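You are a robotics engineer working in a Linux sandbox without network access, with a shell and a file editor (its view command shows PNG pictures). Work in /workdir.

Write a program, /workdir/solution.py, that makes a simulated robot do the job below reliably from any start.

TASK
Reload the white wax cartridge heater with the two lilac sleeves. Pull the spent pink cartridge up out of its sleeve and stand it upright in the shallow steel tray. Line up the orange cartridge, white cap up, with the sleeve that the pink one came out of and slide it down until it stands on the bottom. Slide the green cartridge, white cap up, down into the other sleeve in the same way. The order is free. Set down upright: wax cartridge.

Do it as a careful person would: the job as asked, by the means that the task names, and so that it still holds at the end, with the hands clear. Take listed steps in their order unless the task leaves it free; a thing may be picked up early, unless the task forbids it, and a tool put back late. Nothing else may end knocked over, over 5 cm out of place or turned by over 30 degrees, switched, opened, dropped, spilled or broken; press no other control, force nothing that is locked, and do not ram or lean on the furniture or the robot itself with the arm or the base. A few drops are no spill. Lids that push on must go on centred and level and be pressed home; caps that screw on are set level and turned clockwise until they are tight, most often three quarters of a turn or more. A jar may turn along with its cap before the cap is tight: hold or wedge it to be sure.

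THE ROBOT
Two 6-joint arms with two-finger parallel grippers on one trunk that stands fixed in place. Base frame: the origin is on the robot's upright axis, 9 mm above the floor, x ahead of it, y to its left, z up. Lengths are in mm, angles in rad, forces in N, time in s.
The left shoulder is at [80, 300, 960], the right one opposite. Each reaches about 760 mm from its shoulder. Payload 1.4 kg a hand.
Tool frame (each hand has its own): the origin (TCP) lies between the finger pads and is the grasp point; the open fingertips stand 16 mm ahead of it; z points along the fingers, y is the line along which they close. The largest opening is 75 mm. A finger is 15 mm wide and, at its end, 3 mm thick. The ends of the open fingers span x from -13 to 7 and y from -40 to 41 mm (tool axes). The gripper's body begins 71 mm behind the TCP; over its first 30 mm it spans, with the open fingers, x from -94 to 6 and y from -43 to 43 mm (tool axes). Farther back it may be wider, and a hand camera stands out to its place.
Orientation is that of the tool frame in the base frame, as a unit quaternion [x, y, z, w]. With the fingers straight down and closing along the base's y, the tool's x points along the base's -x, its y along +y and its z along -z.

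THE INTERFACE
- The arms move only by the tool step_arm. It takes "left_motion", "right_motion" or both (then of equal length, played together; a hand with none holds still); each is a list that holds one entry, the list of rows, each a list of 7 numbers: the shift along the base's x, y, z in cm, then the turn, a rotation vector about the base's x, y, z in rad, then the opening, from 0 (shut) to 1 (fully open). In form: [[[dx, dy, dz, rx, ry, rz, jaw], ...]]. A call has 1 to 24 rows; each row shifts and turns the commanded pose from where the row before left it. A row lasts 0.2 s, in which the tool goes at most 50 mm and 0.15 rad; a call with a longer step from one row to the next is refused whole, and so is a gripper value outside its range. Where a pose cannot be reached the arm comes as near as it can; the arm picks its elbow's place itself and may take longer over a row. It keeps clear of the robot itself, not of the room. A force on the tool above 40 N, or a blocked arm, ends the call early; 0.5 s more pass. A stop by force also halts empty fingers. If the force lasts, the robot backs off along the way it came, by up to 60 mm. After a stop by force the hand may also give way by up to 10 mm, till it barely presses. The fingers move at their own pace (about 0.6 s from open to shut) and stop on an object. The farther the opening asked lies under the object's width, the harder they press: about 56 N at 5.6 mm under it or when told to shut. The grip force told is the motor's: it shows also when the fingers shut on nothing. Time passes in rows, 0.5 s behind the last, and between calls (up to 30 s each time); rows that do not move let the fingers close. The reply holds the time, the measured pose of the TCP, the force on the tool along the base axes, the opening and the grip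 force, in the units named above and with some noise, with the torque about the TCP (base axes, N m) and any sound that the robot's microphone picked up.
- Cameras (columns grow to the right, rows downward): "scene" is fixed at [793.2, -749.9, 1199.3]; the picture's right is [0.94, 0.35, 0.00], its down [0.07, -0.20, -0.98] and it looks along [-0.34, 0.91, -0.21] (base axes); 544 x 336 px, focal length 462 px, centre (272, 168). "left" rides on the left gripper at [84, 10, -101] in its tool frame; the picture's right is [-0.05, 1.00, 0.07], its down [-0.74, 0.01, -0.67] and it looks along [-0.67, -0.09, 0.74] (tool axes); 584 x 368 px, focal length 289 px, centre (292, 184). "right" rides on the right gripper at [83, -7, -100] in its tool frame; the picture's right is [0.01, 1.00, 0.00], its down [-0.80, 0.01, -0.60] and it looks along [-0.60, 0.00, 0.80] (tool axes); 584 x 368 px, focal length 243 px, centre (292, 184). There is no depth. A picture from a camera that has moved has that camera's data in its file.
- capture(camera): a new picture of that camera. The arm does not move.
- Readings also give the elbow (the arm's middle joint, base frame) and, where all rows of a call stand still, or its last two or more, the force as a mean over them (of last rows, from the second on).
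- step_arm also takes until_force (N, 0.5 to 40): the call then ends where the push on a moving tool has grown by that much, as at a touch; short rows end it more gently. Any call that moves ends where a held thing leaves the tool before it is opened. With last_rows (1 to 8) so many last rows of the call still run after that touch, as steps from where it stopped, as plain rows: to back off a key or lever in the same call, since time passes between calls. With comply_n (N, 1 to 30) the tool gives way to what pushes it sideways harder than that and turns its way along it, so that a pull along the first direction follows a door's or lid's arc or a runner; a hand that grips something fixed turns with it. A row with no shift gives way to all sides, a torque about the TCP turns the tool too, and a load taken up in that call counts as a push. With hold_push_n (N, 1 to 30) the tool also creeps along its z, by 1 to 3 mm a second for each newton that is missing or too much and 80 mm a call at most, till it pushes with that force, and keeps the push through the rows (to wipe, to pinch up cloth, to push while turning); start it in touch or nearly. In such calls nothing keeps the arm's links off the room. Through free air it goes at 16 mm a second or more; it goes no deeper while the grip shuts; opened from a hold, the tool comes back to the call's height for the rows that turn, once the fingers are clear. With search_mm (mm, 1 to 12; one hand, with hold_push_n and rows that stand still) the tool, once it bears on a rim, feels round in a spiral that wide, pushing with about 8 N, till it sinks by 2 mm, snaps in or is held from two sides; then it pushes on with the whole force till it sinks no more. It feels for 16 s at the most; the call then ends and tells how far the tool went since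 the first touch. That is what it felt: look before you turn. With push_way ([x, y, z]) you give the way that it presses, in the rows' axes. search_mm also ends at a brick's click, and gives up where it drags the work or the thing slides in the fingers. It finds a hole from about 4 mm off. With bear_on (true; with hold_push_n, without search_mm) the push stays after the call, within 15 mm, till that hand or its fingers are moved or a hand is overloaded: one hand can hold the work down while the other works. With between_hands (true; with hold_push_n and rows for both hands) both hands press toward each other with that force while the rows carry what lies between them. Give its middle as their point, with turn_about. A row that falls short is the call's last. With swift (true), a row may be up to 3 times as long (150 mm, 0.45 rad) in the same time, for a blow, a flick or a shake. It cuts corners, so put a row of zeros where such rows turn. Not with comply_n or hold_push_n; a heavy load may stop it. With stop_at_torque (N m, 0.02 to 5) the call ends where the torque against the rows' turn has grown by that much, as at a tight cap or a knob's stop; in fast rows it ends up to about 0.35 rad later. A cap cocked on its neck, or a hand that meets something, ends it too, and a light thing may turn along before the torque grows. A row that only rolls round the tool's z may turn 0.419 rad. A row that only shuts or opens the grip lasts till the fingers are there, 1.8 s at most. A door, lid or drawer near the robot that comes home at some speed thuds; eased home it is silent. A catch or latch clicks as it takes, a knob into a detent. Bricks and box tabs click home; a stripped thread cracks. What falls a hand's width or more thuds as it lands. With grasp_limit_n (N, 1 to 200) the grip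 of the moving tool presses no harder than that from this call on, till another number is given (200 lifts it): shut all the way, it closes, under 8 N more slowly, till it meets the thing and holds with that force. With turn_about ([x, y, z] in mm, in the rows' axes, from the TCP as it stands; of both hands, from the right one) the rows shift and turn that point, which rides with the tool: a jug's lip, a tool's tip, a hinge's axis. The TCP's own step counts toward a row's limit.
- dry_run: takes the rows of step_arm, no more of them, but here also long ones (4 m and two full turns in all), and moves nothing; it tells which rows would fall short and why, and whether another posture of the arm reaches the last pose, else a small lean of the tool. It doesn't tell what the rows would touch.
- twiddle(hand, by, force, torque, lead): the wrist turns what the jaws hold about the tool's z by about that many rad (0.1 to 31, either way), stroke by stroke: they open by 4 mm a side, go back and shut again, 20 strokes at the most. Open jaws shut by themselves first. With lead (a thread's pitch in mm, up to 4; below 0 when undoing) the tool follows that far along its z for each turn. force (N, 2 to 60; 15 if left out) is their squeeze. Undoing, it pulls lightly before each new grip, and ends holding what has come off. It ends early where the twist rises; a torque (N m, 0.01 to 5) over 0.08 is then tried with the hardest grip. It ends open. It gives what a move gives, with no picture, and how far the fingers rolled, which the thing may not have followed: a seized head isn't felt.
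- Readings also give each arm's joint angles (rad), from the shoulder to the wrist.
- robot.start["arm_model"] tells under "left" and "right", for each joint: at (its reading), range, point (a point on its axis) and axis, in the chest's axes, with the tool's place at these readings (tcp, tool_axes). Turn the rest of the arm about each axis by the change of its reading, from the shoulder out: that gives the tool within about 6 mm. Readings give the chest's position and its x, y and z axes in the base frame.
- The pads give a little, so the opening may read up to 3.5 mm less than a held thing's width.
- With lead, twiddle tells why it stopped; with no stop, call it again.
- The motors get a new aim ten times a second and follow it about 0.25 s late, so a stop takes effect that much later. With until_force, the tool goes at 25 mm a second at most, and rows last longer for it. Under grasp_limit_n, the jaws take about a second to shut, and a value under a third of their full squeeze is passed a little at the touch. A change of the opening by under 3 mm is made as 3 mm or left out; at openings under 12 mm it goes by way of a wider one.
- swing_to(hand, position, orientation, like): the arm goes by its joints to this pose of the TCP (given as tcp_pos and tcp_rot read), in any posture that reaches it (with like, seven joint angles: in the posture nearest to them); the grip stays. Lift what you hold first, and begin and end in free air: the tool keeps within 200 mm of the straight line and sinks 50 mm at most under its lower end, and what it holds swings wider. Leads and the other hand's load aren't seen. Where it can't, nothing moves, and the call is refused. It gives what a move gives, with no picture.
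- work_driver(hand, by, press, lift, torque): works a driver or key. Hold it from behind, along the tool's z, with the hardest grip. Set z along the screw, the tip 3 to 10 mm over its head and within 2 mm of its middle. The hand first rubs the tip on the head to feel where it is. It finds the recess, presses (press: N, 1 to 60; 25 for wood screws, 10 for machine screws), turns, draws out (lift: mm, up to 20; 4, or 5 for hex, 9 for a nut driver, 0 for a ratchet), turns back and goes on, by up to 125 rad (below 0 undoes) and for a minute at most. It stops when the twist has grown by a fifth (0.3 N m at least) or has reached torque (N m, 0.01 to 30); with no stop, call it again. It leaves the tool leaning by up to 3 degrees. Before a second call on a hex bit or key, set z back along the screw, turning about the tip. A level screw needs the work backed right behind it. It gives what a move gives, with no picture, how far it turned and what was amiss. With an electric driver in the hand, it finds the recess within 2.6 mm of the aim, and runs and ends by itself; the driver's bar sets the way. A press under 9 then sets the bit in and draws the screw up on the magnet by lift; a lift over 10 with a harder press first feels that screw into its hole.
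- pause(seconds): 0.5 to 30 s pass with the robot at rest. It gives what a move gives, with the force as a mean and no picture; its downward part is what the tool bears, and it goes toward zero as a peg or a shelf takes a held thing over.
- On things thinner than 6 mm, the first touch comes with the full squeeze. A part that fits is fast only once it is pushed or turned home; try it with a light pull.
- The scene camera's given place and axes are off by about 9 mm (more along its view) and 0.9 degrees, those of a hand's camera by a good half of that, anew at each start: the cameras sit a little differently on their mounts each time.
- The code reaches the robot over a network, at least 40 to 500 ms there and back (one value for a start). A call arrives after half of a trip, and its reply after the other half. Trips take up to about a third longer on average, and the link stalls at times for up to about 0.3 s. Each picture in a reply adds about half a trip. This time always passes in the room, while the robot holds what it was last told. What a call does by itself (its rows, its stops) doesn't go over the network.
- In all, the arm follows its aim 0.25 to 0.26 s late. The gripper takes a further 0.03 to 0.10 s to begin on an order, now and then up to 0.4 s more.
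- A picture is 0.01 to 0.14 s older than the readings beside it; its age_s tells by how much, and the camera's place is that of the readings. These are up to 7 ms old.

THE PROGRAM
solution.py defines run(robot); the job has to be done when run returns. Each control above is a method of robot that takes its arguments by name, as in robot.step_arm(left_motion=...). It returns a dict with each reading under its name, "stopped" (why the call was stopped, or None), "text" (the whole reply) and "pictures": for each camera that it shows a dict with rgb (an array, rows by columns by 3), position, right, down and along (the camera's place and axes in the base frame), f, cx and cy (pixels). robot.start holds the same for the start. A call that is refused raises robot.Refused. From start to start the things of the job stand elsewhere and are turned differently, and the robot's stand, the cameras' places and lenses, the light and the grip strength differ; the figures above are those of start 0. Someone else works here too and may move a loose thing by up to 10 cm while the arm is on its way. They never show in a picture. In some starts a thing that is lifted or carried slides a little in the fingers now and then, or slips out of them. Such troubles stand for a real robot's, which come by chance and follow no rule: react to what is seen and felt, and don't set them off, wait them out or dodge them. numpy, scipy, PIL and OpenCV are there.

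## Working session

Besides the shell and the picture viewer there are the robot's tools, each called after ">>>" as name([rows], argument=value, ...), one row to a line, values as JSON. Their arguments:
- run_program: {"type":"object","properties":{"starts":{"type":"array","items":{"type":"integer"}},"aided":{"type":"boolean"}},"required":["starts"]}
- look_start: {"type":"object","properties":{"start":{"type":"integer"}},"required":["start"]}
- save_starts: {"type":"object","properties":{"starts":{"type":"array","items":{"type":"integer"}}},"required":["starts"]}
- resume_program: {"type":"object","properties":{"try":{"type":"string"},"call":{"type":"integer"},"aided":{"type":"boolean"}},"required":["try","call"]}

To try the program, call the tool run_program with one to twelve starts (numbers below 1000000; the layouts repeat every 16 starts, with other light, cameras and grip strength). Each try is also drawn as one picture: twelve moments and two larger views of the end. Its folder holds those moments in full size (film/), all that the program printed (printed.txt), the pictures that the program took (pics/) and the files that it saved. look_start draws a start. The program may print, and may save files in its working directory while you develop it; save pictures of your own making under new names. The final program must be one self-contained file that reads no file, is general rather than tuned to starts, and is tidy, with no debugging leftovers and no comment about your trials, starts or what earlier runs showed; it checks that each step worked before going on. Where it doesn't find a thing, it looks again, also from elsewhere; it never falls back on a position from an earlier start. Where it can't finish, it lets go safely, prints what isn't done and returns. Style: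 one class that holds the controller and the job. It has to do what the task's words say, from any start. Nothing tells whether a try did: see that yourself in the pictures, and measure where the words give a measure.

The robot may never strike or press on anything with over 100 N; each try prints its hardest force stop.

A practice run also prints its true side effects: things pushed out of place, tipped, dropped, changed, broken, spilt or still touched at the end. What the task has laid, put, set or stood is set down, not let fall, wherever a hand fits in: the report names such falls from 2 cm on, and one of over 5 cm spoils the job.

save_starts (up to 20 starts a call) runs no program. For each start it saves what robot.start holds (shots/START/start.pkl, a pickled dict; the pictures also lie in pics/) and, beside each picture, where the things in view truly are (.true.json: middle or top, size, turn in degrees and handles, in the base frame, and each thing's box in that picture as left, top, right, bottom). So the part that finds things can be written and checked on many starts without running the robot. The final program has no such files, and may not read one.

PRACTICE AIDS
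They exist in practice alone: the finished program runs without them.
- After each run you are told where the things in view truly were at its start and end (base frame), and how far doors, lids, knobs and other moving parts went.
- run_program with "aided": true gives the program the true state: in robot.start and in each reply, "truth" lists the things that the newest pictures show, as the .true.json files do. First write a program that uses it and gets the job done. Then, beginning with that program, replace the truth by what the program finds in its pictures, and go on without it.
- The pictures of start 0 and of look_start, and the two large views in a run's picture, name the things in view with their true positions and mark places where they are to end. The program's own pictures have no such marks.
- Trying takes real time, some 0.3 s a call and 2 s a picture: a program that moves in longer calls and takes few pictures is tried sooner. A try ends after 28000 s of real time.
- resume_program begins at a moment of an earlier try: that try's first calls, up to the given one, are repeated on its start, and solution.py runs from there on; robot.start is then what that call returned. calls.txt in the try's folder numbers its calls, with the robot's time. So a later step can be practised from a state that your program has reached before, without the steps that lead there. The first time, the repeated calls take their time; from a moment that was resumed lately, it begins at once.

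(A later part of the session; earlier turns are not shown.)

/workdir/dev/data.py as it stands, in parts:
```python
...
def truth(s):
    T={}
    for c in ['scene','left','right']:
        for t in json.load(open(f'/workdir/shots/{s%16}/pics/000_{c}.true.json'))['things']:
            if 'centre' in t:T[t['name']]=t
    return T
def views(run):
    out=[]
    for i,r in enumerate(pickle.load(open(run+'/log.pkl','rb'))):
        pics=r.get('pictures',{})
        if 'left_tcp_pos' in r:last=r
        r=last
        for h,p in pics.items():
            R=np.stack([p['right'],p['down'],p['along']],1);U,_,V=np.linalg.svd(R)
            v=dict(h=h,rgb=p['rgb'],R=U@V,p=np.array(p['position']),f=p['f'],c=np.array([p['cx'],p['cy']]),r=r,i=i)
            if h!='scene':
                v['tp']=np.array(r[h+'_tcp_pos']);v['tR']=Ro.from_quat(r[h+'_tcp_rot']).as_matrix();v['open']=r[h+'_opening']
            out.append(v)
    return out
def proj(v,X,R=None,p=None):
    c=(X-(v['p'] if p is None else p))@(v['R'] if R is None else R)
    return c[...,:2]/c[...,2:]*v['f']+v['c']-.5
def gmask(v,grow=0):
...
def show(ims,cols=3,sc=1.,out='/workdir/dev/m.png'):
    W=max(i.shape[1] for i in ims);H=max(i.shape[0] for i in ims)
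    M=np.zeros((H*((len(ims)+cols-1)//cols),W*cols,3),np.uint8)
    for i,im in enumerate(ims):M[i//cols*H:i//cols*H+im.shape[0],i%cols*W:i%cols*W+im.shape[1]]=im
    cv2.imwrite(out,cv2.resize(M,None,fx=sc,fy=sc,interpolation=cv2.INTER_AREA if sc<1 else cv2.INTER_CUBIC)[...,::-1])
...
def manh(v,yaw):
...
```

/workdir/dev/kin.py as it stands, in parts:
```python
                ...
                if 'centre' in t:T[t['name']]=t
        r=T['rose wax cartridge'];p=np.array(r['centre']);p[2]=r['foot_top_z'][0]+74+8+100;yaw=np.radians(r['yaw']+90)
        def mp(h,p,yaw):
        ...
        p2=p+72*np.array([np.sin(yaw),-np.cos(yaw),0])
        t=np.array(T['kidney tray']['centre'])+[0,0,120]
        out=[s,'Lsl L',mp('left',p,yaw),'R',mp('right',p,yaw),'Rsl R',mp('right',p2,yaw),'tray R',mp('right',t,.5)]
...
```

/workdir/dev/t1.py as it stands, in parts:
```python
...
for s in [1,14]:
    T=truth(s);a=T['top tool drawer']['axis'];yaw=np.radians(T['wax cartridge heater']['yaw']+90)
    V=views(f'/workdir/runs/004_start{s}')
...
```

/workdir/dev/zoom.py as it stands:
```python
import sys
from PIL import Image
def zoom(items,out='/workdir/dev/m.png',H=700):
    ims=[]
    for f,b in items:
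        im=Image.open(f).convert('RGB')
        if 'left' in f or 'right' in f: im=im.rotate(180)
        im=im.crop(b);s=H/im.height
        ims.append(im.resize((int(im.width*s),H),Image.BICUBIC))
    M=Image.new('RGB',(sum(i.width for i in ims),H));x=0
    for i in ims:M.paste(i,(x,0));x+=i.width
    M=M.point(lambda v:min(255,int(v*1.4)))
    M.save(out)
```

View /workdir/dev/m.png

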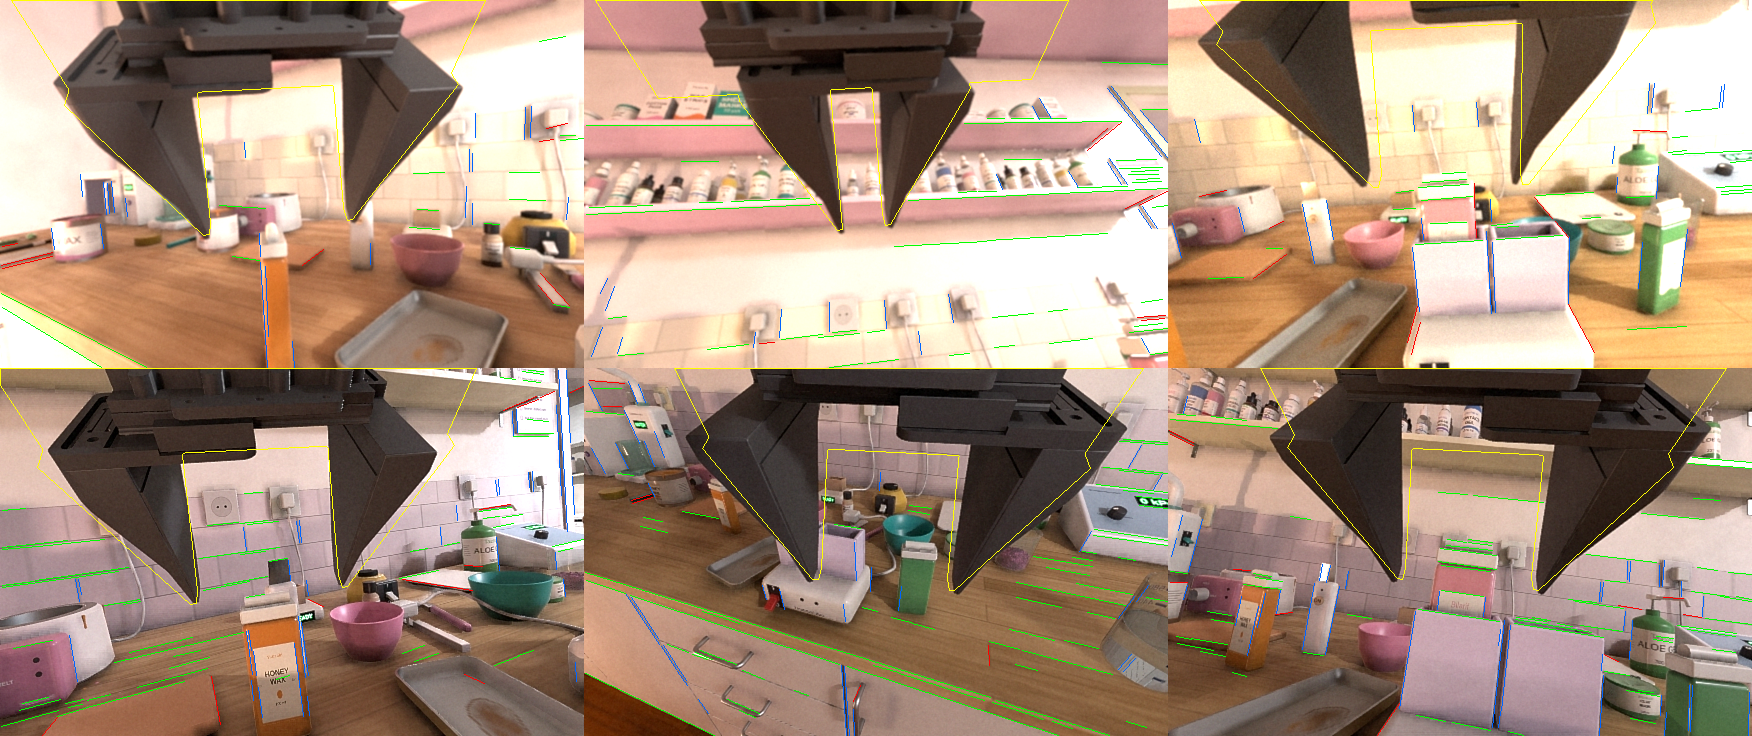

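```bash
cd /workdir/dev; cat > vis0.py <<'E'
from data import *
from types import SimpleNamespace as NS
import itertools
def box_edges(lo,hi,r,crease=.5,skip=()):
    lo,hi=np.array(lo,float),np.array(hi,float);r=np.broadcast_to(r,3);E=[];I=np.eye(3)
    for k in range(3):
        i,j=[a for a in range(3) if a!=k]
        for si,sj in itertools.product((-1,1),repeat=2):
            if j==2 and sj in skip:continue
            c=(lo+hi)/2;h=(hi-lo)/2
            c=c+I[i]*si*(h[i]-r[k])+I[j]*sj*(h[j]-r[k]);l=h[k]-max(r[i],r[j],1)
            if l>1:E.append((c-l*I[k],c+l*I[k],si*I[i],sj*I[j],r[k],crease))
    return E
def rim(cx,cy,hx,hy,z,cut,w=1):
    E=[]
    for s in(-1,1):
        E.append((np.array([cx+s*hx,cy-hy+cut,z]),np.array([cx+s*hx,cy+hy-cut,z]),K,K,0,w))
        E.append((np.array([cx-hx+cut,cy+s*hy,z]),np.array([cx+hx-cut,cy+s*hy,z]),K,K,0,w))
    return E
def model(boxes,extra=[]):
    E=sum((box_edges(*b) for b in boxes),[])+extra
    a,b,n1,n2,r,cr=[np.array(x,float) for x in zip(*E)]
    return NS(a=a,b=b,n1=n1,n2=n2,r=r,cr=cr,solids=[(np.array(b[0])+.3*np.max(b[2])+.2,np.array(b[1])-.3*np.max(b[2])-.2) for b in boxes])
def cart(d):
    return model([((-d['bx'],-d['by'],0),(d['bx'],d['by'],d['bz']),d['br'],.0,(1,)),((-11.5,-25,d['bz']),(11.5,25,d['cz']),1.,.6),((-d['rx'],-d['ry'],d['cz']-4),(d['rx'],d['ry'],133.5),(.5,d['rx'],.5),0,(-1,))])
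def heater(d):
    return model([((d['h0'],-78,d['hb']),(d['h0']+105,78,d['hz']),d['hr'],0)]+[((-d['sx'],y-d['sy'],d['hz']),(d['sx'],y+d['sy'],d['sz']),1.,.6,(-1,)) for y in(-36,36)],sum((rim(0,y,d['ix'],d['iy'],d['sz'],2) for y in(-36,36)),[]))
def tray(d):
    return model([],rim(0,0,d['tx'],d['ty'],d['tz'],15))
D0=dict(bx=11.5,by=25,bz=110,br=3,cz=122,rx=5.5,ry=20,h0=-68,hb=1,hz=50,hr=11,sx=20.5,sy=34,sz=132,ix=14.5,iy=28,tx=90,ty=50,tz=19.5)
def blocked(X,eye,solids):
    out=np.zeros(len(X),bool);d=eye-X;d=np.where(abs(d)<1e-9,1e-9,d)
    for lo,hi in solids:
        a,b=(lo-X)/d,(hi-X)/d
        t0=np.minimum(a,b).max(1);t1=np.maximum(a,b).min(1)
        out|=(t0<t1)&(t1>0)&(t0<1)
    return out
def unit(v):return v/(np.linalg.norm(v,axis=-1,keepdims=True)+1e-12)
def contour(m,eye,f,step=8,idx=None):
    d=unit(m.b-m.a);mid=(m.a+m.b)/2;v=eye-mid
    s1=(v*m.n1).sum(1)>m.r;s2=(v*m.n2).sum(1)>m.r
    o=unit(np.cross(d,v));bis=unit(m.n1+m.n2);o*=np.sign((o*bis).sum(1))[:,None]
    sil=s1^s2;o=np.where(sil[:,None],o,bis);w=np.where(sil,1,m.cr*(s1&s2))
    if idx is None:
        L=f*np.linalg.norm(np.cross(unit(eye-m.a),unit(eye-m.b)),axis=1)
        n=np.where(w>0,np.clip(np.round(L/step),0,14),0).astype(int)
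        e=np.repeat(np.arange(len(n)),n);t=np.concatenate([(np.arange(k)+.5)/max(k,1) for k in n])
    else:e,t=idx
    X=m.a[e]+t[:,None]*(m.b-m.a)[e]+(o*m.r[:,None])[e]
    return X,d[e],w[e],e,t
def feat(v):
    if 'F' not in v:
        g=np.log(v['rgb'].astype(np.float32)+15)
        v['F']=cv2.GaussianBlur(g@np.array([[.3,1.2,.4],[.5,-1.2,.4],[.2,0,-.8]],np.float32),(0,0),.6);v['M']=gmask(v,8)
    return v['F']
def peaks(v,u,tn,reach):
    n=np.stack([-tn[:,1],tn[:,0]],1);s=np.arange(-reach-1,reach+1.1,.5);t=np.arange(-3,4)
    P=(u[:,None,None]+n[:,None,None]*s[None,:,None,None]+tn[:,None,None]*t[None,None,:,None]).astype(np.float32)
    pr=cv2.remap(feat(v),P.reshape(len(u),-1,2),None,cv2.INTER_LINEAR,borderMode=cv2.BORDER_REPLICATE).reshape(len(u),len(s),len(t),3).mean(2)
    g=np.linalg.norm(pr[:,2:]-pr[:,:-2],axis=2);a,b,c=g[:,:-2],g[:,1:-1],g[:,2:]
    loc=cv2.dilate(b,np.ones((1,11),np.uint8))
    w=((b>a)&(b>=c))*b*b/(b*b+.025**2)*(b/(loc+1e-9))
    pos=s[2:-2]+.25*(a-c)/np.minimum(a-2*b+c,-1e-9)
    k=np.argsort(-w,1)[:,:5]
    return n,np.take_along_axis(pos,k,1).clip(-50,50),np.take_along_axis(w,k,1)
def samples(v,R,p,objs,k):
    m,Ro_,po=objs[k]
    X,d,w,e,t=contour(m,(p-po)@Ro_,v['f']);X=X@Ro_.T+po;d=d@Ro_.T
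    ok=((X-p)@R)[:,2]>20
    for m2,R2,p2 in objs:ok&=~blocked((X-p2)@R2,(p-p2)@R2,m2.solids)
    u=proj(v,X,R,p);H,W=v['rgb'].shape[:2];feat(v)
    ok&=(u[:,0]>4)&(u[:,0]<W-5)&(u[:,1]>4)&(u[:,1]<H-5)
    ok[ok]=v['M'][u[ok,1].astype(int),u[ok,0].astype(int)]==0
    X,d,w,e,t,u=[a[ok] for a in(X,d,w,e,t,u)]
    return X,u,unit(proj(v,X+d,R,p)-u),w,e,t
def jac(v,R,p,X,n):
    c=(X-p)@R;g=np.concatenate([n,-(n*c[:,:2]).sum(1,keepdims=True)/c[:,2:]],1)*v['f']/c[:,2:]
    return g@R.T
def objects(s,d):
    T=truth(s);out=[];z=T['wax cartridge heater']['foot_top_z'][0]
    for n,m,a,dz in [('wax cartridge heater',heater(d),90,0),('rose wax cartridge',cart(d),90,58),('honey wax cartridge',cart(d),90,0),('aloe wax cartridge',cart(d),90,0),('kidney tray',tray(d),0,0)]:
        R=Ro.from_rotvec([0,0,np.radians(T[n]['yaw']+a)]).as_matrix();p=np.array(T[n]['centre']);p[2]=z+dz
        if 'heater' in n:p+=R[:,0]*15.5
        out.append([m,R,p])
    return out
def fitcam(v,R,p,objs):
    rng=np.random.default_rng(0);R0,p0=R,p
    for reach,N,sp in[(25,300,8),(10,40,2),(4,1,0),(3,1,0)]:
        S=[samples(v,R,p,objs,k) for k in range(len(objs))]
        X,u,tn,w=[np.concatenate([s[i] for s in S]) for i in range(4)]
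        if len(X)<20:return R,p,0
        n,pos,pw=peaks(v,u,tn,reach);g=jac(v,R,p,X,n);J=-np.concatenate([g,np.cross(X-p,g)],1)
        Pi=np.diag(1/np.array([15]*3+[.004]*3)**2);x0=np.r_[p0-p,Ro.from_matrix(R0@R.T).as_rotvec()]
        x=np.concatenate([rng.normal(0,sp,(N,3)),np.zeros((N,3))],1)
        for sg in ([3,2,1.5,1.2,1.] if N>1 else [1,.8,.7]):
            r=pos[None]-(x@J.T)[...,None];l=pw*np.exp(-r*r/2/sg**2);L=l.sum(2);W=w*L/(L+.15)/sg**2;tg=(l*pos).sum(2)/(L+1e-12)
            x=np.linalg.solve(np.einsum('hn,ni,nj->hij',W,J,J,optimize=True)+Pi,((W*tg)@J+Pi@x0)[...,None])[...,0]
        sc=(w*np.log1p(L/.15)).sum(1);b=sc.argmax();x=x[b];p=p+x[:3];R=Ro.from_rotvec(x[3:]).as_matrix()@R
    return R,p,(w*L[b]).sum()/w.sum()
def draw(v,R,p,objs,sc=2):
    im=cv2.resize(cv2.convertScaleAbs(v['rgb'],alpha=200/np.percentile(v['rgb'],97)),None,fx=sc,fy=sc,interpolation=cv2.INTER_CUBIC)
    for k in range(len(objs)):
        X,u,tn,w,e,t=samples(v,R,p,objs,k)
        for a,b in zip(u,tn):cv2.line(im,tuple((((a-2*b+.5)*sc-.5)*16).astype(int)),tuple((((a+2*b+.5)*sc-.5)*16).astype(int)),(0,255,255),1,cv2.LINE_AA,4)
    return im[::-1,::-1] if v['h']!='scene' else im
E
cat > t2.py <<'E'
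from vis0 import *
np.set_printoptions(suppress=True,linewidth=200)
ims=[];ALL={}
for s in [1,5,12,14]:
    T=truth(s);yaw=np.radians(T['wax cartridge heater']['yaw']+90);objs=objects(s,D0)
    V=sorted(views(f'/workdir/runs/004_start{s}'),key=lambda v:v['h']);ALL[s]=[]
    for n,v in enumerate(V):
        Rm=manh(v,yaw)[0];R,p,q=fitcam(v,Rm,v['p'],objs);v.update(Rm=Rm,Rf=R,pf=p,q=q);ALL[s].append(v)
        if s in(1,14) and q:print(s,v['h'],v['i'],round(q,2),(p-v['p']).round(1),np.degrees(Ro.from_matrix(R@Rm.T).as_rotvec()).round(1))
        if s==14 and v['i'] in(6,12,28,31):ims.append(draw(v,R,p,objs)[250:])
show(ims,2,.8);pickle.dump(ALL,open('all.pkl','wb'))
E
time python3 t2.py
```

```text
1 left 2 0.59 [-2.3  0.8 -2.1] [-0.1 -0.3  0.1]
1 left 6 0.67 [-1.8  1.  -3.3] [ 0.1 -0.4  0.2]
1 left 11 0.67 [1.4 6.3 0.2] [ 0.2 -0.4  0.1]
1 left 14 0.62 [ 2.1  3.8 -0.5] [ 0.2 -0.1  0.1]
1 left 17 0.77 [-8.6 -5.2 -2.7] [ 0.1  0.1 -0. ]
1 left 20 0.58 [-7.  -2.7 -3. ] [-0.2 -0.2  0.4]
1 left 23 0.75 [ 3.3  4.  -1.8] [ 0.  -0.1  0. ]
1 left 32 0.56 [-1.1  5.6 -0.7] [-0.3  0.1  0. ]
1 left 37 0.58 [-1.3  2.5 -2.2] [0.1 0.2 0.2]
1 right 3 0.57 [-2.6 -3.3 -1.1] [ 0.1 -0.1  0.1]
1 right 7 0.56 [-4.6 -2.  -3. ] [ 0.1 -0.1 -0.2]
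1 right 9 0.57 [-4.9 -3.1 -7.7] [-0.   0.   0.1]
1 right 12 0.54 [-2.6 -4.9 -8.5] [-0.2  0.1  0.1]
1 right 15 0.54 [-1.1 -2.4 -9.9] [0.3 0.2 0.4]
1 right 18 0.55 [ -0.6  -2.  -10.4] [-0.  -0.3  0. ]
1 right 21 0.6 [ -2.5  -4.4 -10.4] [ 0.1 -0.  -0.6]
1 right 24 0.57 [-1.9 -2.5 -8. ] [ 0.1 -0.1  0.2]
1 right 27 0.53 [ 1.3 -5.8 -3.5] [ 0.1  0.3 -0.4]
1 right 29 0.54 [ 0.6 -7.1 -8.5] [ 0.2  0.1 -0.4]
1 right 31 0.56 [  2.5  -9.5 -13.6] [ 0.  -0.6  0.4]
1 right 34 0.59 [ 1.8 -7.4 -8.6] [ 0.2  0.3 -0.2]
1 right 36 0.52 [  2.1  -9.4 -11.5] [0.1 0.5 0.3]
1 scene 4 0.7 [ 7.8 -3.8  5.1] [-0.  -0.1 -0. ]
1 scene 38 0.7 [ 7.8 -4.   4.6] [ 0.1 -0.1  0. ]
14 left 2 0.66 [-8.3  4.8  2.1] [ 0.1  0.2 -0.2]
14 left 6 0.65 [-7.4  3.8  2.4] [ 0.1  0.1 -0.5]
14 left 11 0.67 [-16.2   4.   -1.9] [-0.1 -0.3  0.1]
14 left 14 0.63 [-12.3   1.9  -4.2] [-0.4  0.5  0.4]
14 left 17 0.63 [-16.4   3.6 -11.5] [-0.4 -0.1  0.1]
14 left 20 0.65 [-10.5   5.5  -9.8] [ 0.1 -0.2  0. ]
14 left 31 0.63 [-5.1 13.6 -3.8] [-0.1  0.1 -0.2]
14 left 36 0.61 [3.2 8.  1.4] [-0.2  0.2 -0.2]
14 right 3 0.68 [ 6.2 -3.3 -4.6] [ 0.   0.1 -0.5]
14 right 7 0.62 [ 6.8 -5.1 -5.9] [-0.2  0.1 -0.5]
14 right 9 0.68 [ 5.9 -1.1 -8. ] [-0.2  0.2 -0.5]
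14 right 12 0.58 [ 7.1 -2.4 -7.9] [-0.  -0.  -0.1]
14 right 15 0.63 [ 8.2 -0.7 -9.6] [-0.2 -0.5 -0.4]
14 right 18 0.49 [10.7 -1.3 -7.6] [ 0.2  0.  -0.1]
14 right 21 0.52 [12.4 -3.7 -5.5] [-0.3  0.1  0.2]
14 right 23 0.5 [ 7.9 -0.6 -7.8] [ 0.  -0.1 -0.4]
14 right 26 0.57 [ 9.7 -8.4 -8.3] [-0.2 -0.2 -0.4]
14 right 28 0.56 [11.2 -9.9 -7.1] [ 0.  -0.1 -0.2]
14 right 30 0.56 [12.2 -9.  -7.2] [-0.1  0.5 -0.4]
14 right 33 0.57 [ 9.2 -7.6 -6.2] [0.1 0.5 0.1]
14 right 35 0.62 [12.1 -9.  -7.7] [-0.2 -0.1 -0.4]
14 scene 4 0.7 [ 9.6 -0.2 -4.1] [-0.1  0.2  0.1]
14 scene 37 0.71 [ 9.8 -0.3 -4.2] [-0.1  0.2  0.1]
real	0m5.698s
user	0m9.494s
sys	0m0.888s
```

View /workdir/dev/m.png

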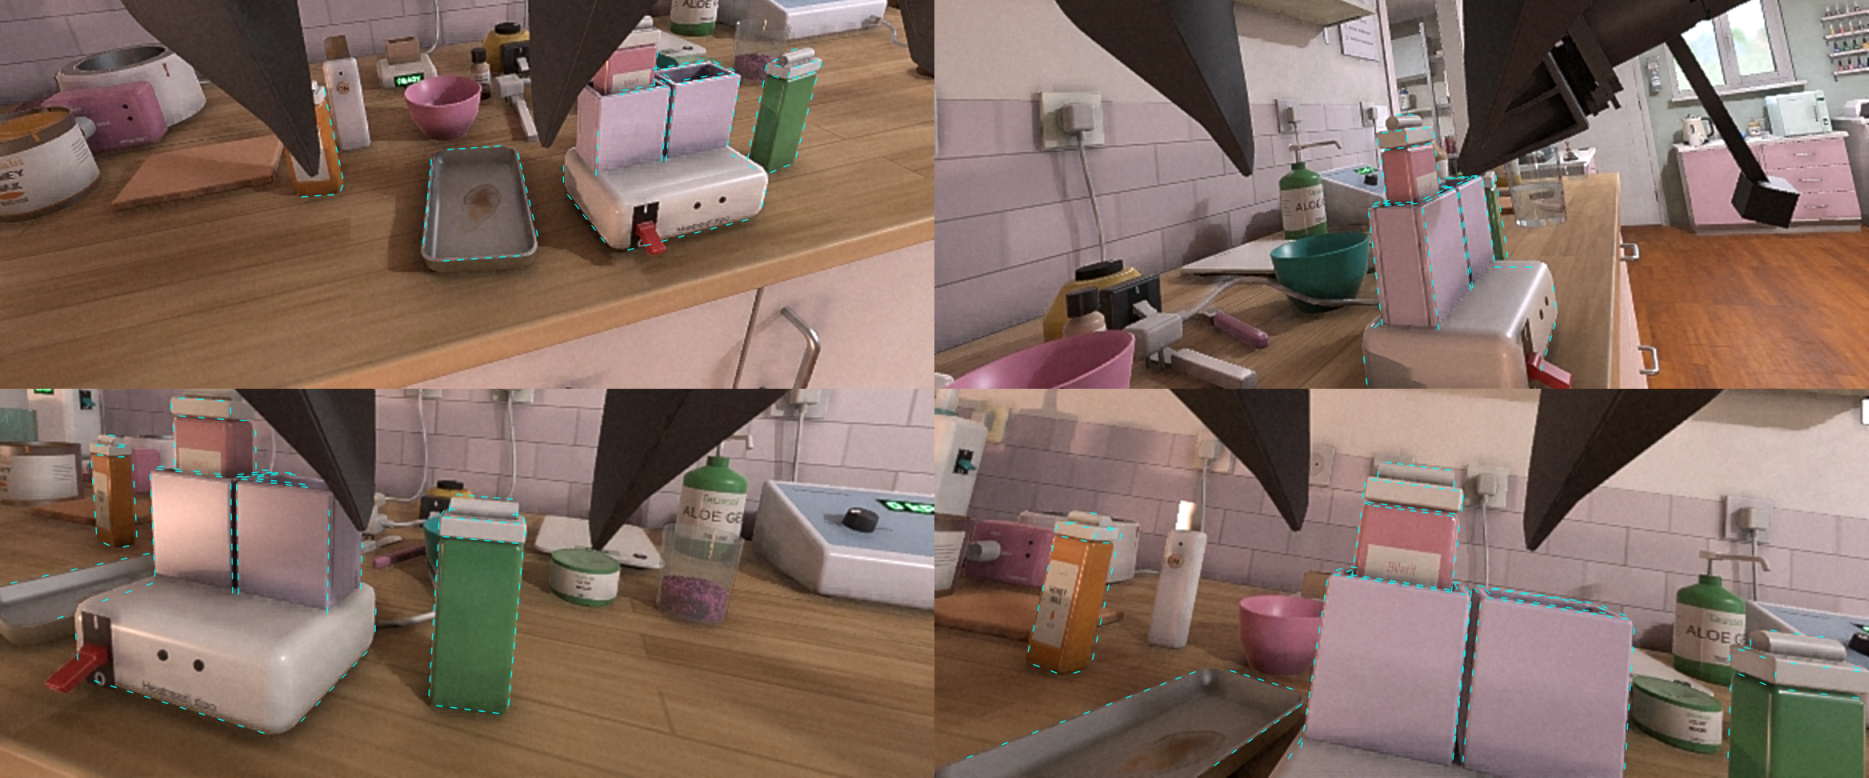

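```bash
cd /workdir/dev; sed -i "s/133.5),(.5/d['rz']),(.5/; s/((-11.5,-25,d\['bz'\]),(11.5,25,d\['cz'\])/((-d['cx'],-d['cy'],d['bz']),(d['cx'],d['cy'],d['cz'])/; s/(d\['h0'\],-78,d\['hb'\]),(d\['h0'\]+105,78,/(d['h0'],-d['hy'],d['hb']),(d['h1'],d['hy'],/; s/^D0=dict(/D0=dict(rz=133.5,cx=11.5,cy=25,h1=37,hy=78,b0=0,/; s/(-d\['bx'\],-d\['by'\],0)/(-d['bx'],-d['by'],d['b0'])/" vis0.py
cat > t3.py <<'E'
from vis0 import *
import scipy.sparse as sp
np.set_printoptions(suppress=True,linewidth=200)
ALL=pickle.load(open('all.pkl','rb'));d=dict(D0);keys=list(d);nk=len(keys)
O={s:objects(s,d) for s in ALL};O0={s:objects(s,d) for s in ALL}
idx={};n=nk
for s in ALL:
    ALL[s]=[v for v in ALL[s] if v['q']>.3]
    for k in range(5):idx[s,'o',k]=n;n+=3
    for h in['left','right','scene']:idx[s,h]=n;n+=2
    for j,v in enumerate(ALL[s]):idx[s,j]=n;n+=6
mk=lambda d:[heater(d),cart(d),cart(d),cart(d),tray(d)]
for it in range(14):
    M=mk(d);Md=[mk({**d,k:d[k]+.01}) for k in keys];H=np.zeros((n,n));b=np.zeros(n);sg=max(.6,1.5-.15*it);tot=[];res={}
    for s in ALL:
        for k in range(5):O[s][k][0]=M[k]
        for j,v in enumerate(ALL[s]):
            R,p=v['Rf'],v['pf']
            for k in range(5):
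                X,u,tn,w,e,t=samples(v,R,p,O[s],k)
                if len(X)<3:continue
                _,Rk,pk=O[s][k];nn,pos,pw=peaks(v,u,tn,4);g=jac(v,R,p,X,nn)
                l=pw*np.exp(-pos**2/2/sg**2);L=l.sum(1);W=w*L/(L+.15);tg=(l*pos).sum(1)/(L+1e-12)
                Jd=np.stack([(g*(contour(m[k],(p-pk)@Rk,v['f'],idx=(e,t))[0]@Rk.T+pk-X)).sum(1)*100 for m in Md],1)
                uc=u-v['c'];ra=(uc*nn).sum(1)
                J=np.concatenate([Jd,g[:,:2],np.cross(X-pk,g)[:,2:],np.stack([ra,ra*(uc**2).sum(1)/v['f']**2],1),-g,-np.cross(X-p,g)],1)
                ii=np.r_[0:nk,idx[s,'o',k]+np.arange(3),idx[s,v['h']]+np.arange(2),idx[s,j]+np.arange(6)]
                H[np.ix_(ii,ii)]+=J.T@(J*W[:,None]);b[ii]+=J.T@(W*tg);tot.append((W.sum(),w.sum(),(W*tg*tg).sum()))
            i=idx[s,j]+np.arange(6);P=1/np.array([30]*3+[.004]*3)**2;H[i,i]+=P;b[i]+=P*np.r_[v['p']-p,Ro.from_matrix(v['Rm']@R.T).as_rotvec()]
        for k in range(5):
            i=idx[s,'o',k]+np.arange(3);P=1/np.array([.2 if k else 2,.2,.004])**2;H[i,i]+=P;b[i]+=P*np.r_[(O0[s][k][2]-O[s][k][2])[:2],Ro.from_matrix(O0[s][k][1]@O[s][k][1].T).as_rotvec()[2]]
        for h in['left','right','scene']:i=idx[s,h]+np.arange(2);H[i,i]+=1e12 if it<13 else 1e3
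    H[range(nk),range(nk)]+=1;x=np.linalg.solve(H,b);tot=np.sum(tot,0)
    if it==13:
        for s in ALL:print(s,[x[idx[s,h]:idx[s,h]+2].round(4) for h in['left','right','scene']])
        break
    x*=1.3
    for i,k in enumerate(keys):d[k]+=x[i]
    for s in ALL:
        for k in range(5):i=idx[s,'o',k];O[s][k][2]=O[s][k][2]+[x[i],x[i+1],0];O[s][k][1]=Ro.from_rotvec([0,0,x[i+2]]).as_matrix()@O[s][k][1]
        for j,v in enumerate(ALL[s]):i=idx[s,j];v['pf']=v['pf']+x[i:i+3];v['Rf']=Ro.from_rotvec(x[i+3:i+6]).as_matrix()@v['Rf']
    if it%4==0:print(tot[0]/tot[1],np.sqrt(tot[2]/tot[0]),{k:round(float(d[k]),1) for k in d})
for s in ALL:print(s,[(O[s][k][2]-O0[s][k][2])[:2].round(1) for k in range(5)])
pickle.dump((ALL,O,d),open('all2.pkl','wb'))
E
time python3 t3.py
```

```text
0.837638519183004 0.70748463221824 {'rz': 132.9, 'cx': 11.2, 'cy': 24.9, 'h1': 37.0, 'hy': 78.2, 'b0': -0.7, 'bx': 11.2, 'by': 24.8, 'bz': 110.4, 'br': 4.9, 'cz': 122.8, 'rx': 5.5, 'ry': 20.2, 'h0': -67.4, 'hb': 1.8, 'hz': 50.8, 'hr': 11.5, 'sx': 20.1, 'sy': 34.1, 'sz': 131.6, 'ix': 15.2, 'iy': 28.4, 'tx': 90.0, 'ty': 50.2, 'tz': 18.9}
0.8183306917850983 0.4936198210964672 {'rz': 132.2, 'cx': 11.3, 'cy': 24.8, 'h1': 36.2, 'hy': 77.9, 'b0': -0.9, 'bx': 11.2, 'by': 24.8, 'bz': 110.6, 'br': 5.1, 'cz': 122.6, 'rx': 5.4, 'ry': 20.3, 'h0': -67.3, 'hb': 3.3, 'hz': 54.3, 'hr': 9.4, 'sx': 20.0, 'sy': 34.0, 'sz': 130.8, 'ix': 17.5, 'iy': 29.0, 'tx': 90.5, 'ty': 50.5, 'tz': 18.0}
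0.7676571667395625 0.4263403866856196 {'rz': 132.4, 'cx': 11.4, 'cy': 24.9, 'h1': 36.4, 'hy': 77.7, 'b0': -0.7, 'bx': 11.1, 'by': 24.7, 'bz': 110.9, 'br': 4.9, 'cz': 122.7, 'rx': 5.8, 'ry': 20.1, 'h0': -67.4, 'hb': 3.4, 'hz': 55.9, 'hr': 9.5, 'sx': 20.1, 'sy': 34.0, 'sz': 130.9, 'ix': 17.7, 'iy': 29.1, 'tx': 90.6, 'ty': 50.6, 'tz': 18.1}Traceback (most recent call last):
  File "/workdir/dev/t3.py", line 24, in <module>
    Jd=np.stack([(g*(contour(m[k],(p-pk)@Rk,v['f'],idx=(e,t))[0]@Rk.T+pk-X)).sum(1)*100 for m in Md],1)
                     ~~~~~~~^^^^^^^^^^^^^^^^^^^^^^^^^^^^^^^^^
  File "/workdir/dev/vis0.py", line 49, in contour
    X=m.a[e]+t[:,None]*(m.b-m.a)[e]+(o*m.r[:,None])[e]
      ~~~^^^
IndexError: index 23 is out of bounds for axis 0 with size 22

real	0m12.327s
user	0m12.221s
sys	0m0.296s
```

```bash
cd /workdir/dev; sed -i 's/if l>1:E/if l>.2:E/; s/hb=1,hz=50,hr=11/hb=3,hz=56,hr=10/; s/br=3,/br=5,/' vis0.py; python3 t2.py >/dev/null; python3 t3.py | tail -9; ls ../runs/004_start5/pics/*.png ../runs/004_start12/pics/*.png | cut -d/ -f5 | tr '\n' ' '; python3 -c "
from zoom import *
p='/workdir/runs/003_start0/pics/'
zoom([(p+'016_right.png',(185,220,355,320)),(p+'012_right.png',(185,180,305,250))],H=520)"
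```

```text
0.775521971847177 0.41462209770003633 {'rz': 133.7, 'cx': 11.3, 'cy': 24.9, 'h1': 36.8, 'hy': 77.9, 'b0': 0.6, 'bx': 11.1, 'by': 24.7, 'bz': 112.2, 'br': 5.0, 'cz': 124.0, 'rx': 5.4, 'ry': 20.0, 'h0': -67.7, 'hb': 4.4, 'hz': 57.8, 'hr': 10.8, 'sx': 20.0, 'sy': 34.0, 'sz': 132.1, 'ix': 17.6, 'iy': 29.0, 'tx': 90.7, 'ty': 50.5, 'tz': 19.3}
1 [array([ 0.0086, -0.0057]), array([-0.0078, -0.0015]), array([-0.0066,  0.0077])]
5 [array([ 0.0059, -0.0014]), array([-0.0047, -0.0001]), array([ 0.0018, -0.0076])]
12 [array([0.0025, 0.0019]), array([-0.0103,  0.0006]), array([ 0.0022, -0.0013])]
14 [array([-0.0072, -0.005 ]), array([ 0.0107, -0.0001]), array([-0.0027, -0.0148])]
1 [array([0.1, 0.3]), array([-0.1, -0.1]), array([ 0. , -0.1]), array([-0.1,  0. ]), array([ 0.1, -0.1])]
5 [array([-0.9, -0.4]), array([-0.1,  0.2]), array([0.3, 0. ]), array([-0. , -0.1]), array([-0.1,  0.3])]
12 [array([ 0.2, -0.3]), array([ 0.3, -0.2]), array([0.2, 0.1]), array([-0.6,  0.3]), array([0.1, 0.1])]
14 [array([-0. , -0.2]), array([-0.1,  0. ]), array([-0.4,  0.3]), array([ 0.3, -0.3]), array([0.2, 0.2])]
000_left.png 000_right.png 000_scene.png 003_left.png 004_right.png 005_scene.png 007_left.png 008_right.png 010_right.png 013_right.png 015_left.png 016_right.png 019_left.png 020_right.png 022_left.png 023_right.png 025_right.png 029_right.png 032_right.png 033_left.png 035_right.png 038_right.png 039_left.png 040_scene.png 080_right.png 082_left.png 000_left.png 000_right.png 000_scene.png 003_left.png 004_right.png 005_scene.png 007_left.png 008_right.png 011_left.png 013_left.png 014_right.png 017_left.png 018_right.png 020_left.png 021_right.png 023_left.png 025_right.png 027_left.png 031_right.png 033_right.png 036_right.png 037_left.png 039_right.png 042_right.png 043_left.png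 044_scene.png 084_right.png 086_left.png 
```

View /workdir/dev/m.png

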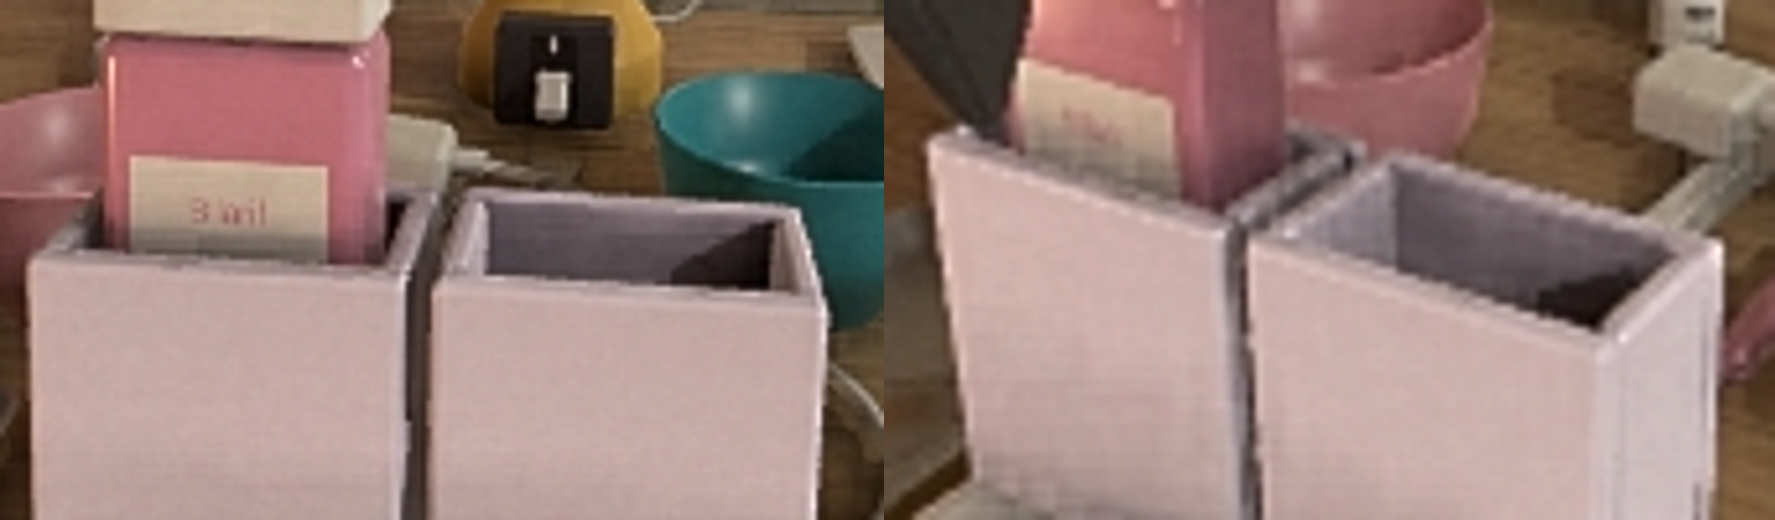

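```bash
cd /workdir/dev; cat > t4.py <<'E'
from vis0 import *
from scipy.optimize import minimize
np.set_printoptions(suppress=True,linewidth=200)
ALL,O,d=pickle.load(open('all2.pkl','rb'))
sets=[]
for s in ALL:
    for h in['left','right']:
        V=[v for v in ALL[s] if v['h']==h];rows=[]
        for v in V:
            q=ik(h,v['tp'],v['tR'])[1];p,R,P,A=fk(h,q,True)
            J=np.concatenate([np.cross(A,v['p']-P),A],1).T
            M=np.kron(np.eye(2),R)
            y=np.r_[v['pf']-v['p'],Ro.from_matrix(v['Rf']@v['R'].T).as_rotvec()]
            tau=-np.cross(A,p-R[:,2]*100-R[:,0]*44-P)[:,2]/300
            rows.append((q,J,M,y,tau))
        sets.append([np.array(a) for a in zip(*rows)])
def cov(t,q,J,M,tau):
    t=np.exp(t);n=len(q);Kk=np.zeros((n,6,n,6))
    for j in range(6):
        k=t[j]**2+t[6+j]**2*np.exp(-(q[:,j,None]-q[:,j])**2/2/t[18]**2)+t[12+j]**2*np.eye(n)+t[23]**2*np.outer(tau[:,j],tau[:,j])
        Kk+=np.einsum('a,b,ab,ai,bj->aibj',np.ones(n),np.ones(n),k,J[:,:,j],J[:,:,j])*np.radians(1)**2
    Kk+=np.einsum('aik,k,bjk->aibj',M,np.repeat([t[19],np.radians(t[20])],3)**2,M)
    Kk+=np.diag([.3,.3,.3,0,0,.005])[None,:,None,:]**2
    return Kk.reshape(6*n,6*n)+np.diag(np.tile(np.repeat([t[21],np.radians(t[22])],3)**2,n))
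t0=np.log([.5]*3+[1.5]*3+[.3]*3+[1]*3+[.1]*6+[1,3,.3,1,.15,.5])
def nll(t):
    o=((t-t0)**2).sum()/8
    for q,J,M,y,tau in sets:
        C=cov(t,q,J,M,tau);y=y.ravel();o+=.5*y@np.linalg.solve(C,y)+.5*np.linalg.slogdet(C)[1]
    return o
t=minimize(nll,t0,method='L-BFGS-B').x;e=np.exp(t)
print('offset',e[:6].round(2),'smooth',e[6:12].round(2),'white',e[12:18].round(2),'len,mountp,mountr,np,nr,sag',e[18:].round(2))
# friction
for s in[1,5,12,14]:
    log=[r for r in pickle.load(open(f'/workdir/runs/004_start{s}/log.pkl','rb')) if r['tag']=='small']
    for h in['left','right']:
        qc=np.array([ik(h,*r['cmd'][h])[1] for r in log]);qm=np.array([ik(h,np.array(r[h+'_tcp_pos']),Ro.from_quat(r[h+'_tcp_rot']).as_matrix())[1] for r in log])
        er=np.degrees(qc-qm)[1:];mv=np.degrees(np.diff(qm,axis=0))
        print(s,h,' | '.join(f"{er[mv[:,j]>.3,j].mean():.2f}±{er[mv[:,j]>.3,j].std():.2f} {er[mv[:,j]<-.3,j].mean():.2f}" for j in range(6)))
E
time python3 t4.py
```

```text
offset [0.36 0.35 0.68 2.13 1.39 2.46] smooth [0.45 0.68 0.15 0.59 0.32 0.38] white [0.13 0.04 0.03 0.08 0.17 0.02] len,mountp,mountr,np,nr,sag [1.85 5.86 0.58 2.57 0.19 0.28]
1 left 0.24±0.14 -0.13 | 0.30±0.16 -0.66 | 0.66±0.23 -0.36 | 0.34±0.33 -0.44 | 0.19±0.26 -0.21 | 0.25±0.19 -0.30
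1 right 0.50±0.10 0.08 | 0.39±0.22 -1.01 | 0.93±0.34 0.04 | 0.16±0.33 -0.92 | -0.22±0.24 -0.85 | 0.35±0.12 -0.14
5 left 0.24±0.11 -0.14 | 0.35±0.09 -0.66 | 0.56±0.26 -0.61 | 0.57±0.24 -0.36 | 0.23±0.21 -0.41 | 0.34±0.11 -0.30
5 right 0.15±0.14 -0.34 | 0.68±0.14 -0.48 | 0.04±0.28 -0.98 | 0.82±0.27 -0.16 | 0.39±0.19 -0.20 | 0.14±0.16 -0.29
12 left 0.50±0.14 0.11 | 0.41±0.13 -0.49 | 0.35±0.28 -0.71 | 0.68±0.24 -0.26 | 0.02±0.28 -0.46 | 0.36±0.10 -0.12
12 right 0.27±0.08 -0.17 | 0.45±0.11 -1.04 | 1.15±0.21 -0.04 | 0.02±0.23 -1.14 | 0.29±0.21 -0.27 | 0.26±0.12 -0.23
14 left 0.23±0.18 -0.12 | 0.23±0.13 -0.70 | 0.64±0.25 -0.23 | 0.28±0.21 -0.38 | 0.28±0.27 -0.31 | 0.37±0.14 -0.28
14 right 0.17±0.10 -0.19 | 0.70±0.15 -0.71 | -0.03±0.26 -0.97 | 0.91±0.21 -0.00 | 0.32±0.19 -0.33 | 0.47±0.15 -0.06
real	0m7.314s
user	0m12.974s
sys	0m0.287s
```

```bash
cd /workdir/dev; python3 - <<'E'
s=open('t3.py').read()
s=s.replace("H[i,i]+=1e12 if it<13 else 1e3","H[i,i]+=[1e3,1e12]")
s=s.replace("v['pf']=v['pf']+x[i:i+3];","v['pf']=v['pf']+x[i:i+3];v['f']*=1+x[idx[s,v['h']]];")
open('t3.py','w').write(s)
s=open('t4.py').read().split('# friction')[0]
s=s.replace("np.cross(A,v['p']-P),A]","np.cross(A,v['p']-p+lam*(p-P)),A]").replace("sets=[]","import sys;lam=np.repeat([float(a) for a in sys.argv[1:]],3)[:,None];sets=[]")
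open('t4.py','w').write(s)
E
python3 t3.py | tail -9 | head -1; for l in "1 1" "1 .5" "1 .2" "1 0" ".3 .3"; do echo $l; OMP_NUM_THREADS=1 python3 t4.py $l; done
```

```text
0.7763396476884666 0.416110007007293 {'rz': 133.6, 'cx': 11.3, 'cy': 24.8, 'h1': 36.8, 'hy': 77.8, 'b0': 0.7, 'bx': 11.1, 'by': 24.7, 'bz': 112.2, 'br': 4.9, 'cz': 124.0, 'rx': 5.3, 'ry': 20.1, 'h0': -67.7, 'hb': 4.4, 'hz': 57.8, 'hr': 10.8, 'sx': 20.1, 'sy': 33.9, 'sz': 132.1, 'ix': 17.6, 'iy': 29.0, 'tx': 90.7, 'ty': 50.5, 'tz': 19.4}
1 1
offset [0.32 0.39 0.68 2.05 1.38 2.49] smooth [0.48 0.61 0.17 0.61 0.32 0.38] white [0.12 0.04 0.03 0.08 0.15 0.02] len,mountp,mountr,np,nr,sag [1.77 6.01 0.59 2.6  0.2  0.25]
1 .5
offset [0.37 0.23 0.32 2.03 1.35 2.47] smooth [0.26 0.33 0.29 0.57 0.36 0.41] white [0.14 0.04 0.03 0.17 0.19 0.03] len,mountp,mountr,np,nr,sag [1.55 5.45 0.6  2.6  0.16 0.22]
1 .2
offset [0.29 0.15 0.31 1.97 1.32 2.48] smooth [0.27 0.15 0.38 0.57 0.39 0.45] white [0.15 0.03 0.03 0.19 0.19 0.03] len,mountp,mountr,np,nr,sag [1.5  5.46 0.59 2.61 0.15 0.22]
1 0
offset [0.21 0.13 0.44 1.92 1.31 2.49] smooth [0.3  0.12 0.32 0.49 0.39 0.45] white [0.16 0.03 0.03 0.19 0.19 0.03] len,mountp,mountr,np,nr,sag [1.29 5.48 0.59 2.64 0.15 0.21]
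.3 .3
offset [0.45 0.44 1.81 1.19 1.26 2.4 ] smooth [0.37 0.26 0.19 0.71 0.71 0.72] white [0.2  0.17 0.05 0.08 0.2  0.02] len,mountp,mountr,np,nr,sag [3.63 5.48 0.61 2.79 0.13 0.66]
```

```bash
cd /workdir/dev; python3 - <<'E'
s=open('t4.py').read()
s=s.replace("if v['h']==h]","if v['h']==h and len(samples(v,v['Rf'],v['pf'],O[s],0)[0])>25]")
s+="""
print(nll(t))
if len(sys.argv) and lam[3]==1:
  for q,J,M,y,tau in sets:
    C=np.linalg.inv(cov(t,q,J,M,tau));r=(C@y.ravel()/np.diag(C)).reshape(-1,6);print(np.linalg.norm(r[:,:3],axis=1).round(1))
"""
open('t4.py','w').write(s)
E
for l in "1 1" "1 .5" "1 .2" "1 0" ".3 .3"; do echo $l; OMP_NUM_THREADS=1 python3 t4.py $l; done
```

```text
1 1
offset [0.37 0.52 1.27 2.39 1.34 2.49] smooth [0.46 1.   0.3  0.61 0.42 0.26] white [0.04 0.03 0.02 0.04 0.04 0.03] len,mountp,mountr,np,nr,sag [1.78 6.07 0.63 1.66 0.22 0.24]
-649.0788992950075
[1.2 2.2 1.8 2.7]
[4.3 1.7 1.3 2.2 1.2 3.9 2.3 0.6 2.3 1.7 1.  4.6]
[1.4 2.9 1.2 3.  2.3 1.5 3.3 2.7 2.2 5.7]
[4.3 2.6 3.4 3.1 3.4 4.5 1.  3.5 3.3 5.7 3.4]
[1.5 5.1 2.4 1.6 3.8 3.9 7.1]
[ 5.5 13.8  4.3  0.8  1.4  3.9  2.2  1.3  2.7  2.7  1.6]
[3.2 2.8 3.9 3.5]
[3.5 2.7 0.7 0.8 1.2 2.6 1.2 1.7 1.7 1.4 2.7 1.9 3.2]
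1 .5
offset [0.39 0.29 0.68 2.32 1.25 2.4 ] smooth [0.23 0.29 0.09 0.18 0.51 0.15] white [0.08 0.03 0.03 0.23 0.05 0.03] len,mountp,mountr,np,nr,sag [0.35 5.52 0.75 1.64 0.15 0.49]
-656.8426261068919
1 .2
offset [0.29 0.18 0.36 2.19 1.21 2.43] smooth [0.27 0.26 0.13 0.19 0.56 0.21] white [0.1  0.03 0.03 0.25 0.05 0.05] len,mountp,mountr,np,nr,sag [0.36 5.55 0.73 1.65 0.14 0.38]
-654.8190715284708
1 0
offset [0.22 0.16 0.26 2.09 1.19 2.45] smooth [0.3  0.24 0.12 0.19 0.56 0.27] white [0.11 0.04 0.03 0.26 0.05 0.05] len,mountp,mountr,np,nr,sag [0.35 5.64 0.71 1.68 0.13 0.34]
-649.2536527014216
.3 .3
offset [0.54 1.11 0.55 1.21 1.19 2.41] smooth [0.34 0.32 0.21 0.62 0.79 0.56] white [0.14 0.2  0.05 0.12 0.18 0.03] len,mountp,mountr,np,nr,sag [3.54 5.76 0.65 2.16 0.13 0.67]
-641.5576166124146
```

```bash
cd /workdir/dev; cat > t5.py <<'E'
from vis0 import *
ALL,O,d=pickle.load(open('all2.pkl','rb'))
ims=[]
for s,i in[(12,None),(5,None)]:
    V=[v for v in views(f'/workdir/runs/004_start{s}') if v['h']=='right'];v=V[-2]
    im=cv2.resize((255*(v['rgb']/255)**.55).astype(np.uint8),None,fx=1.6,fy=1.6,interpolation=cv2.INTER_CUBIC)
    for sy in(-1,1):
        for z in(16,0,-20,-40,-60):
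            u=proj(v,np.array([5,sy*37.5,z])@v['tR'].T+v['tp']);cv2.circle(im,tuple((u*1.6).astype(int)),2,(255,255,0),-1)
    ims.append(im[::-1,::-1][:420])
for s in(12,5):
    V=[v for v in views(f'/workdir/runs/004_start{s}') if v['h']=='left'];v=V[-3]
    ims.append(cv2.resize((255*(v['rgb']/255)**.55).astype(np.uint8)[::-1,::-1][:260,200:],None,fx=2.4,fy=2.4,interpolation=cv2.INTER_CUBIC))
show(ims,2,.9)
E
python3 t5.py
```

```text
(no output)
```

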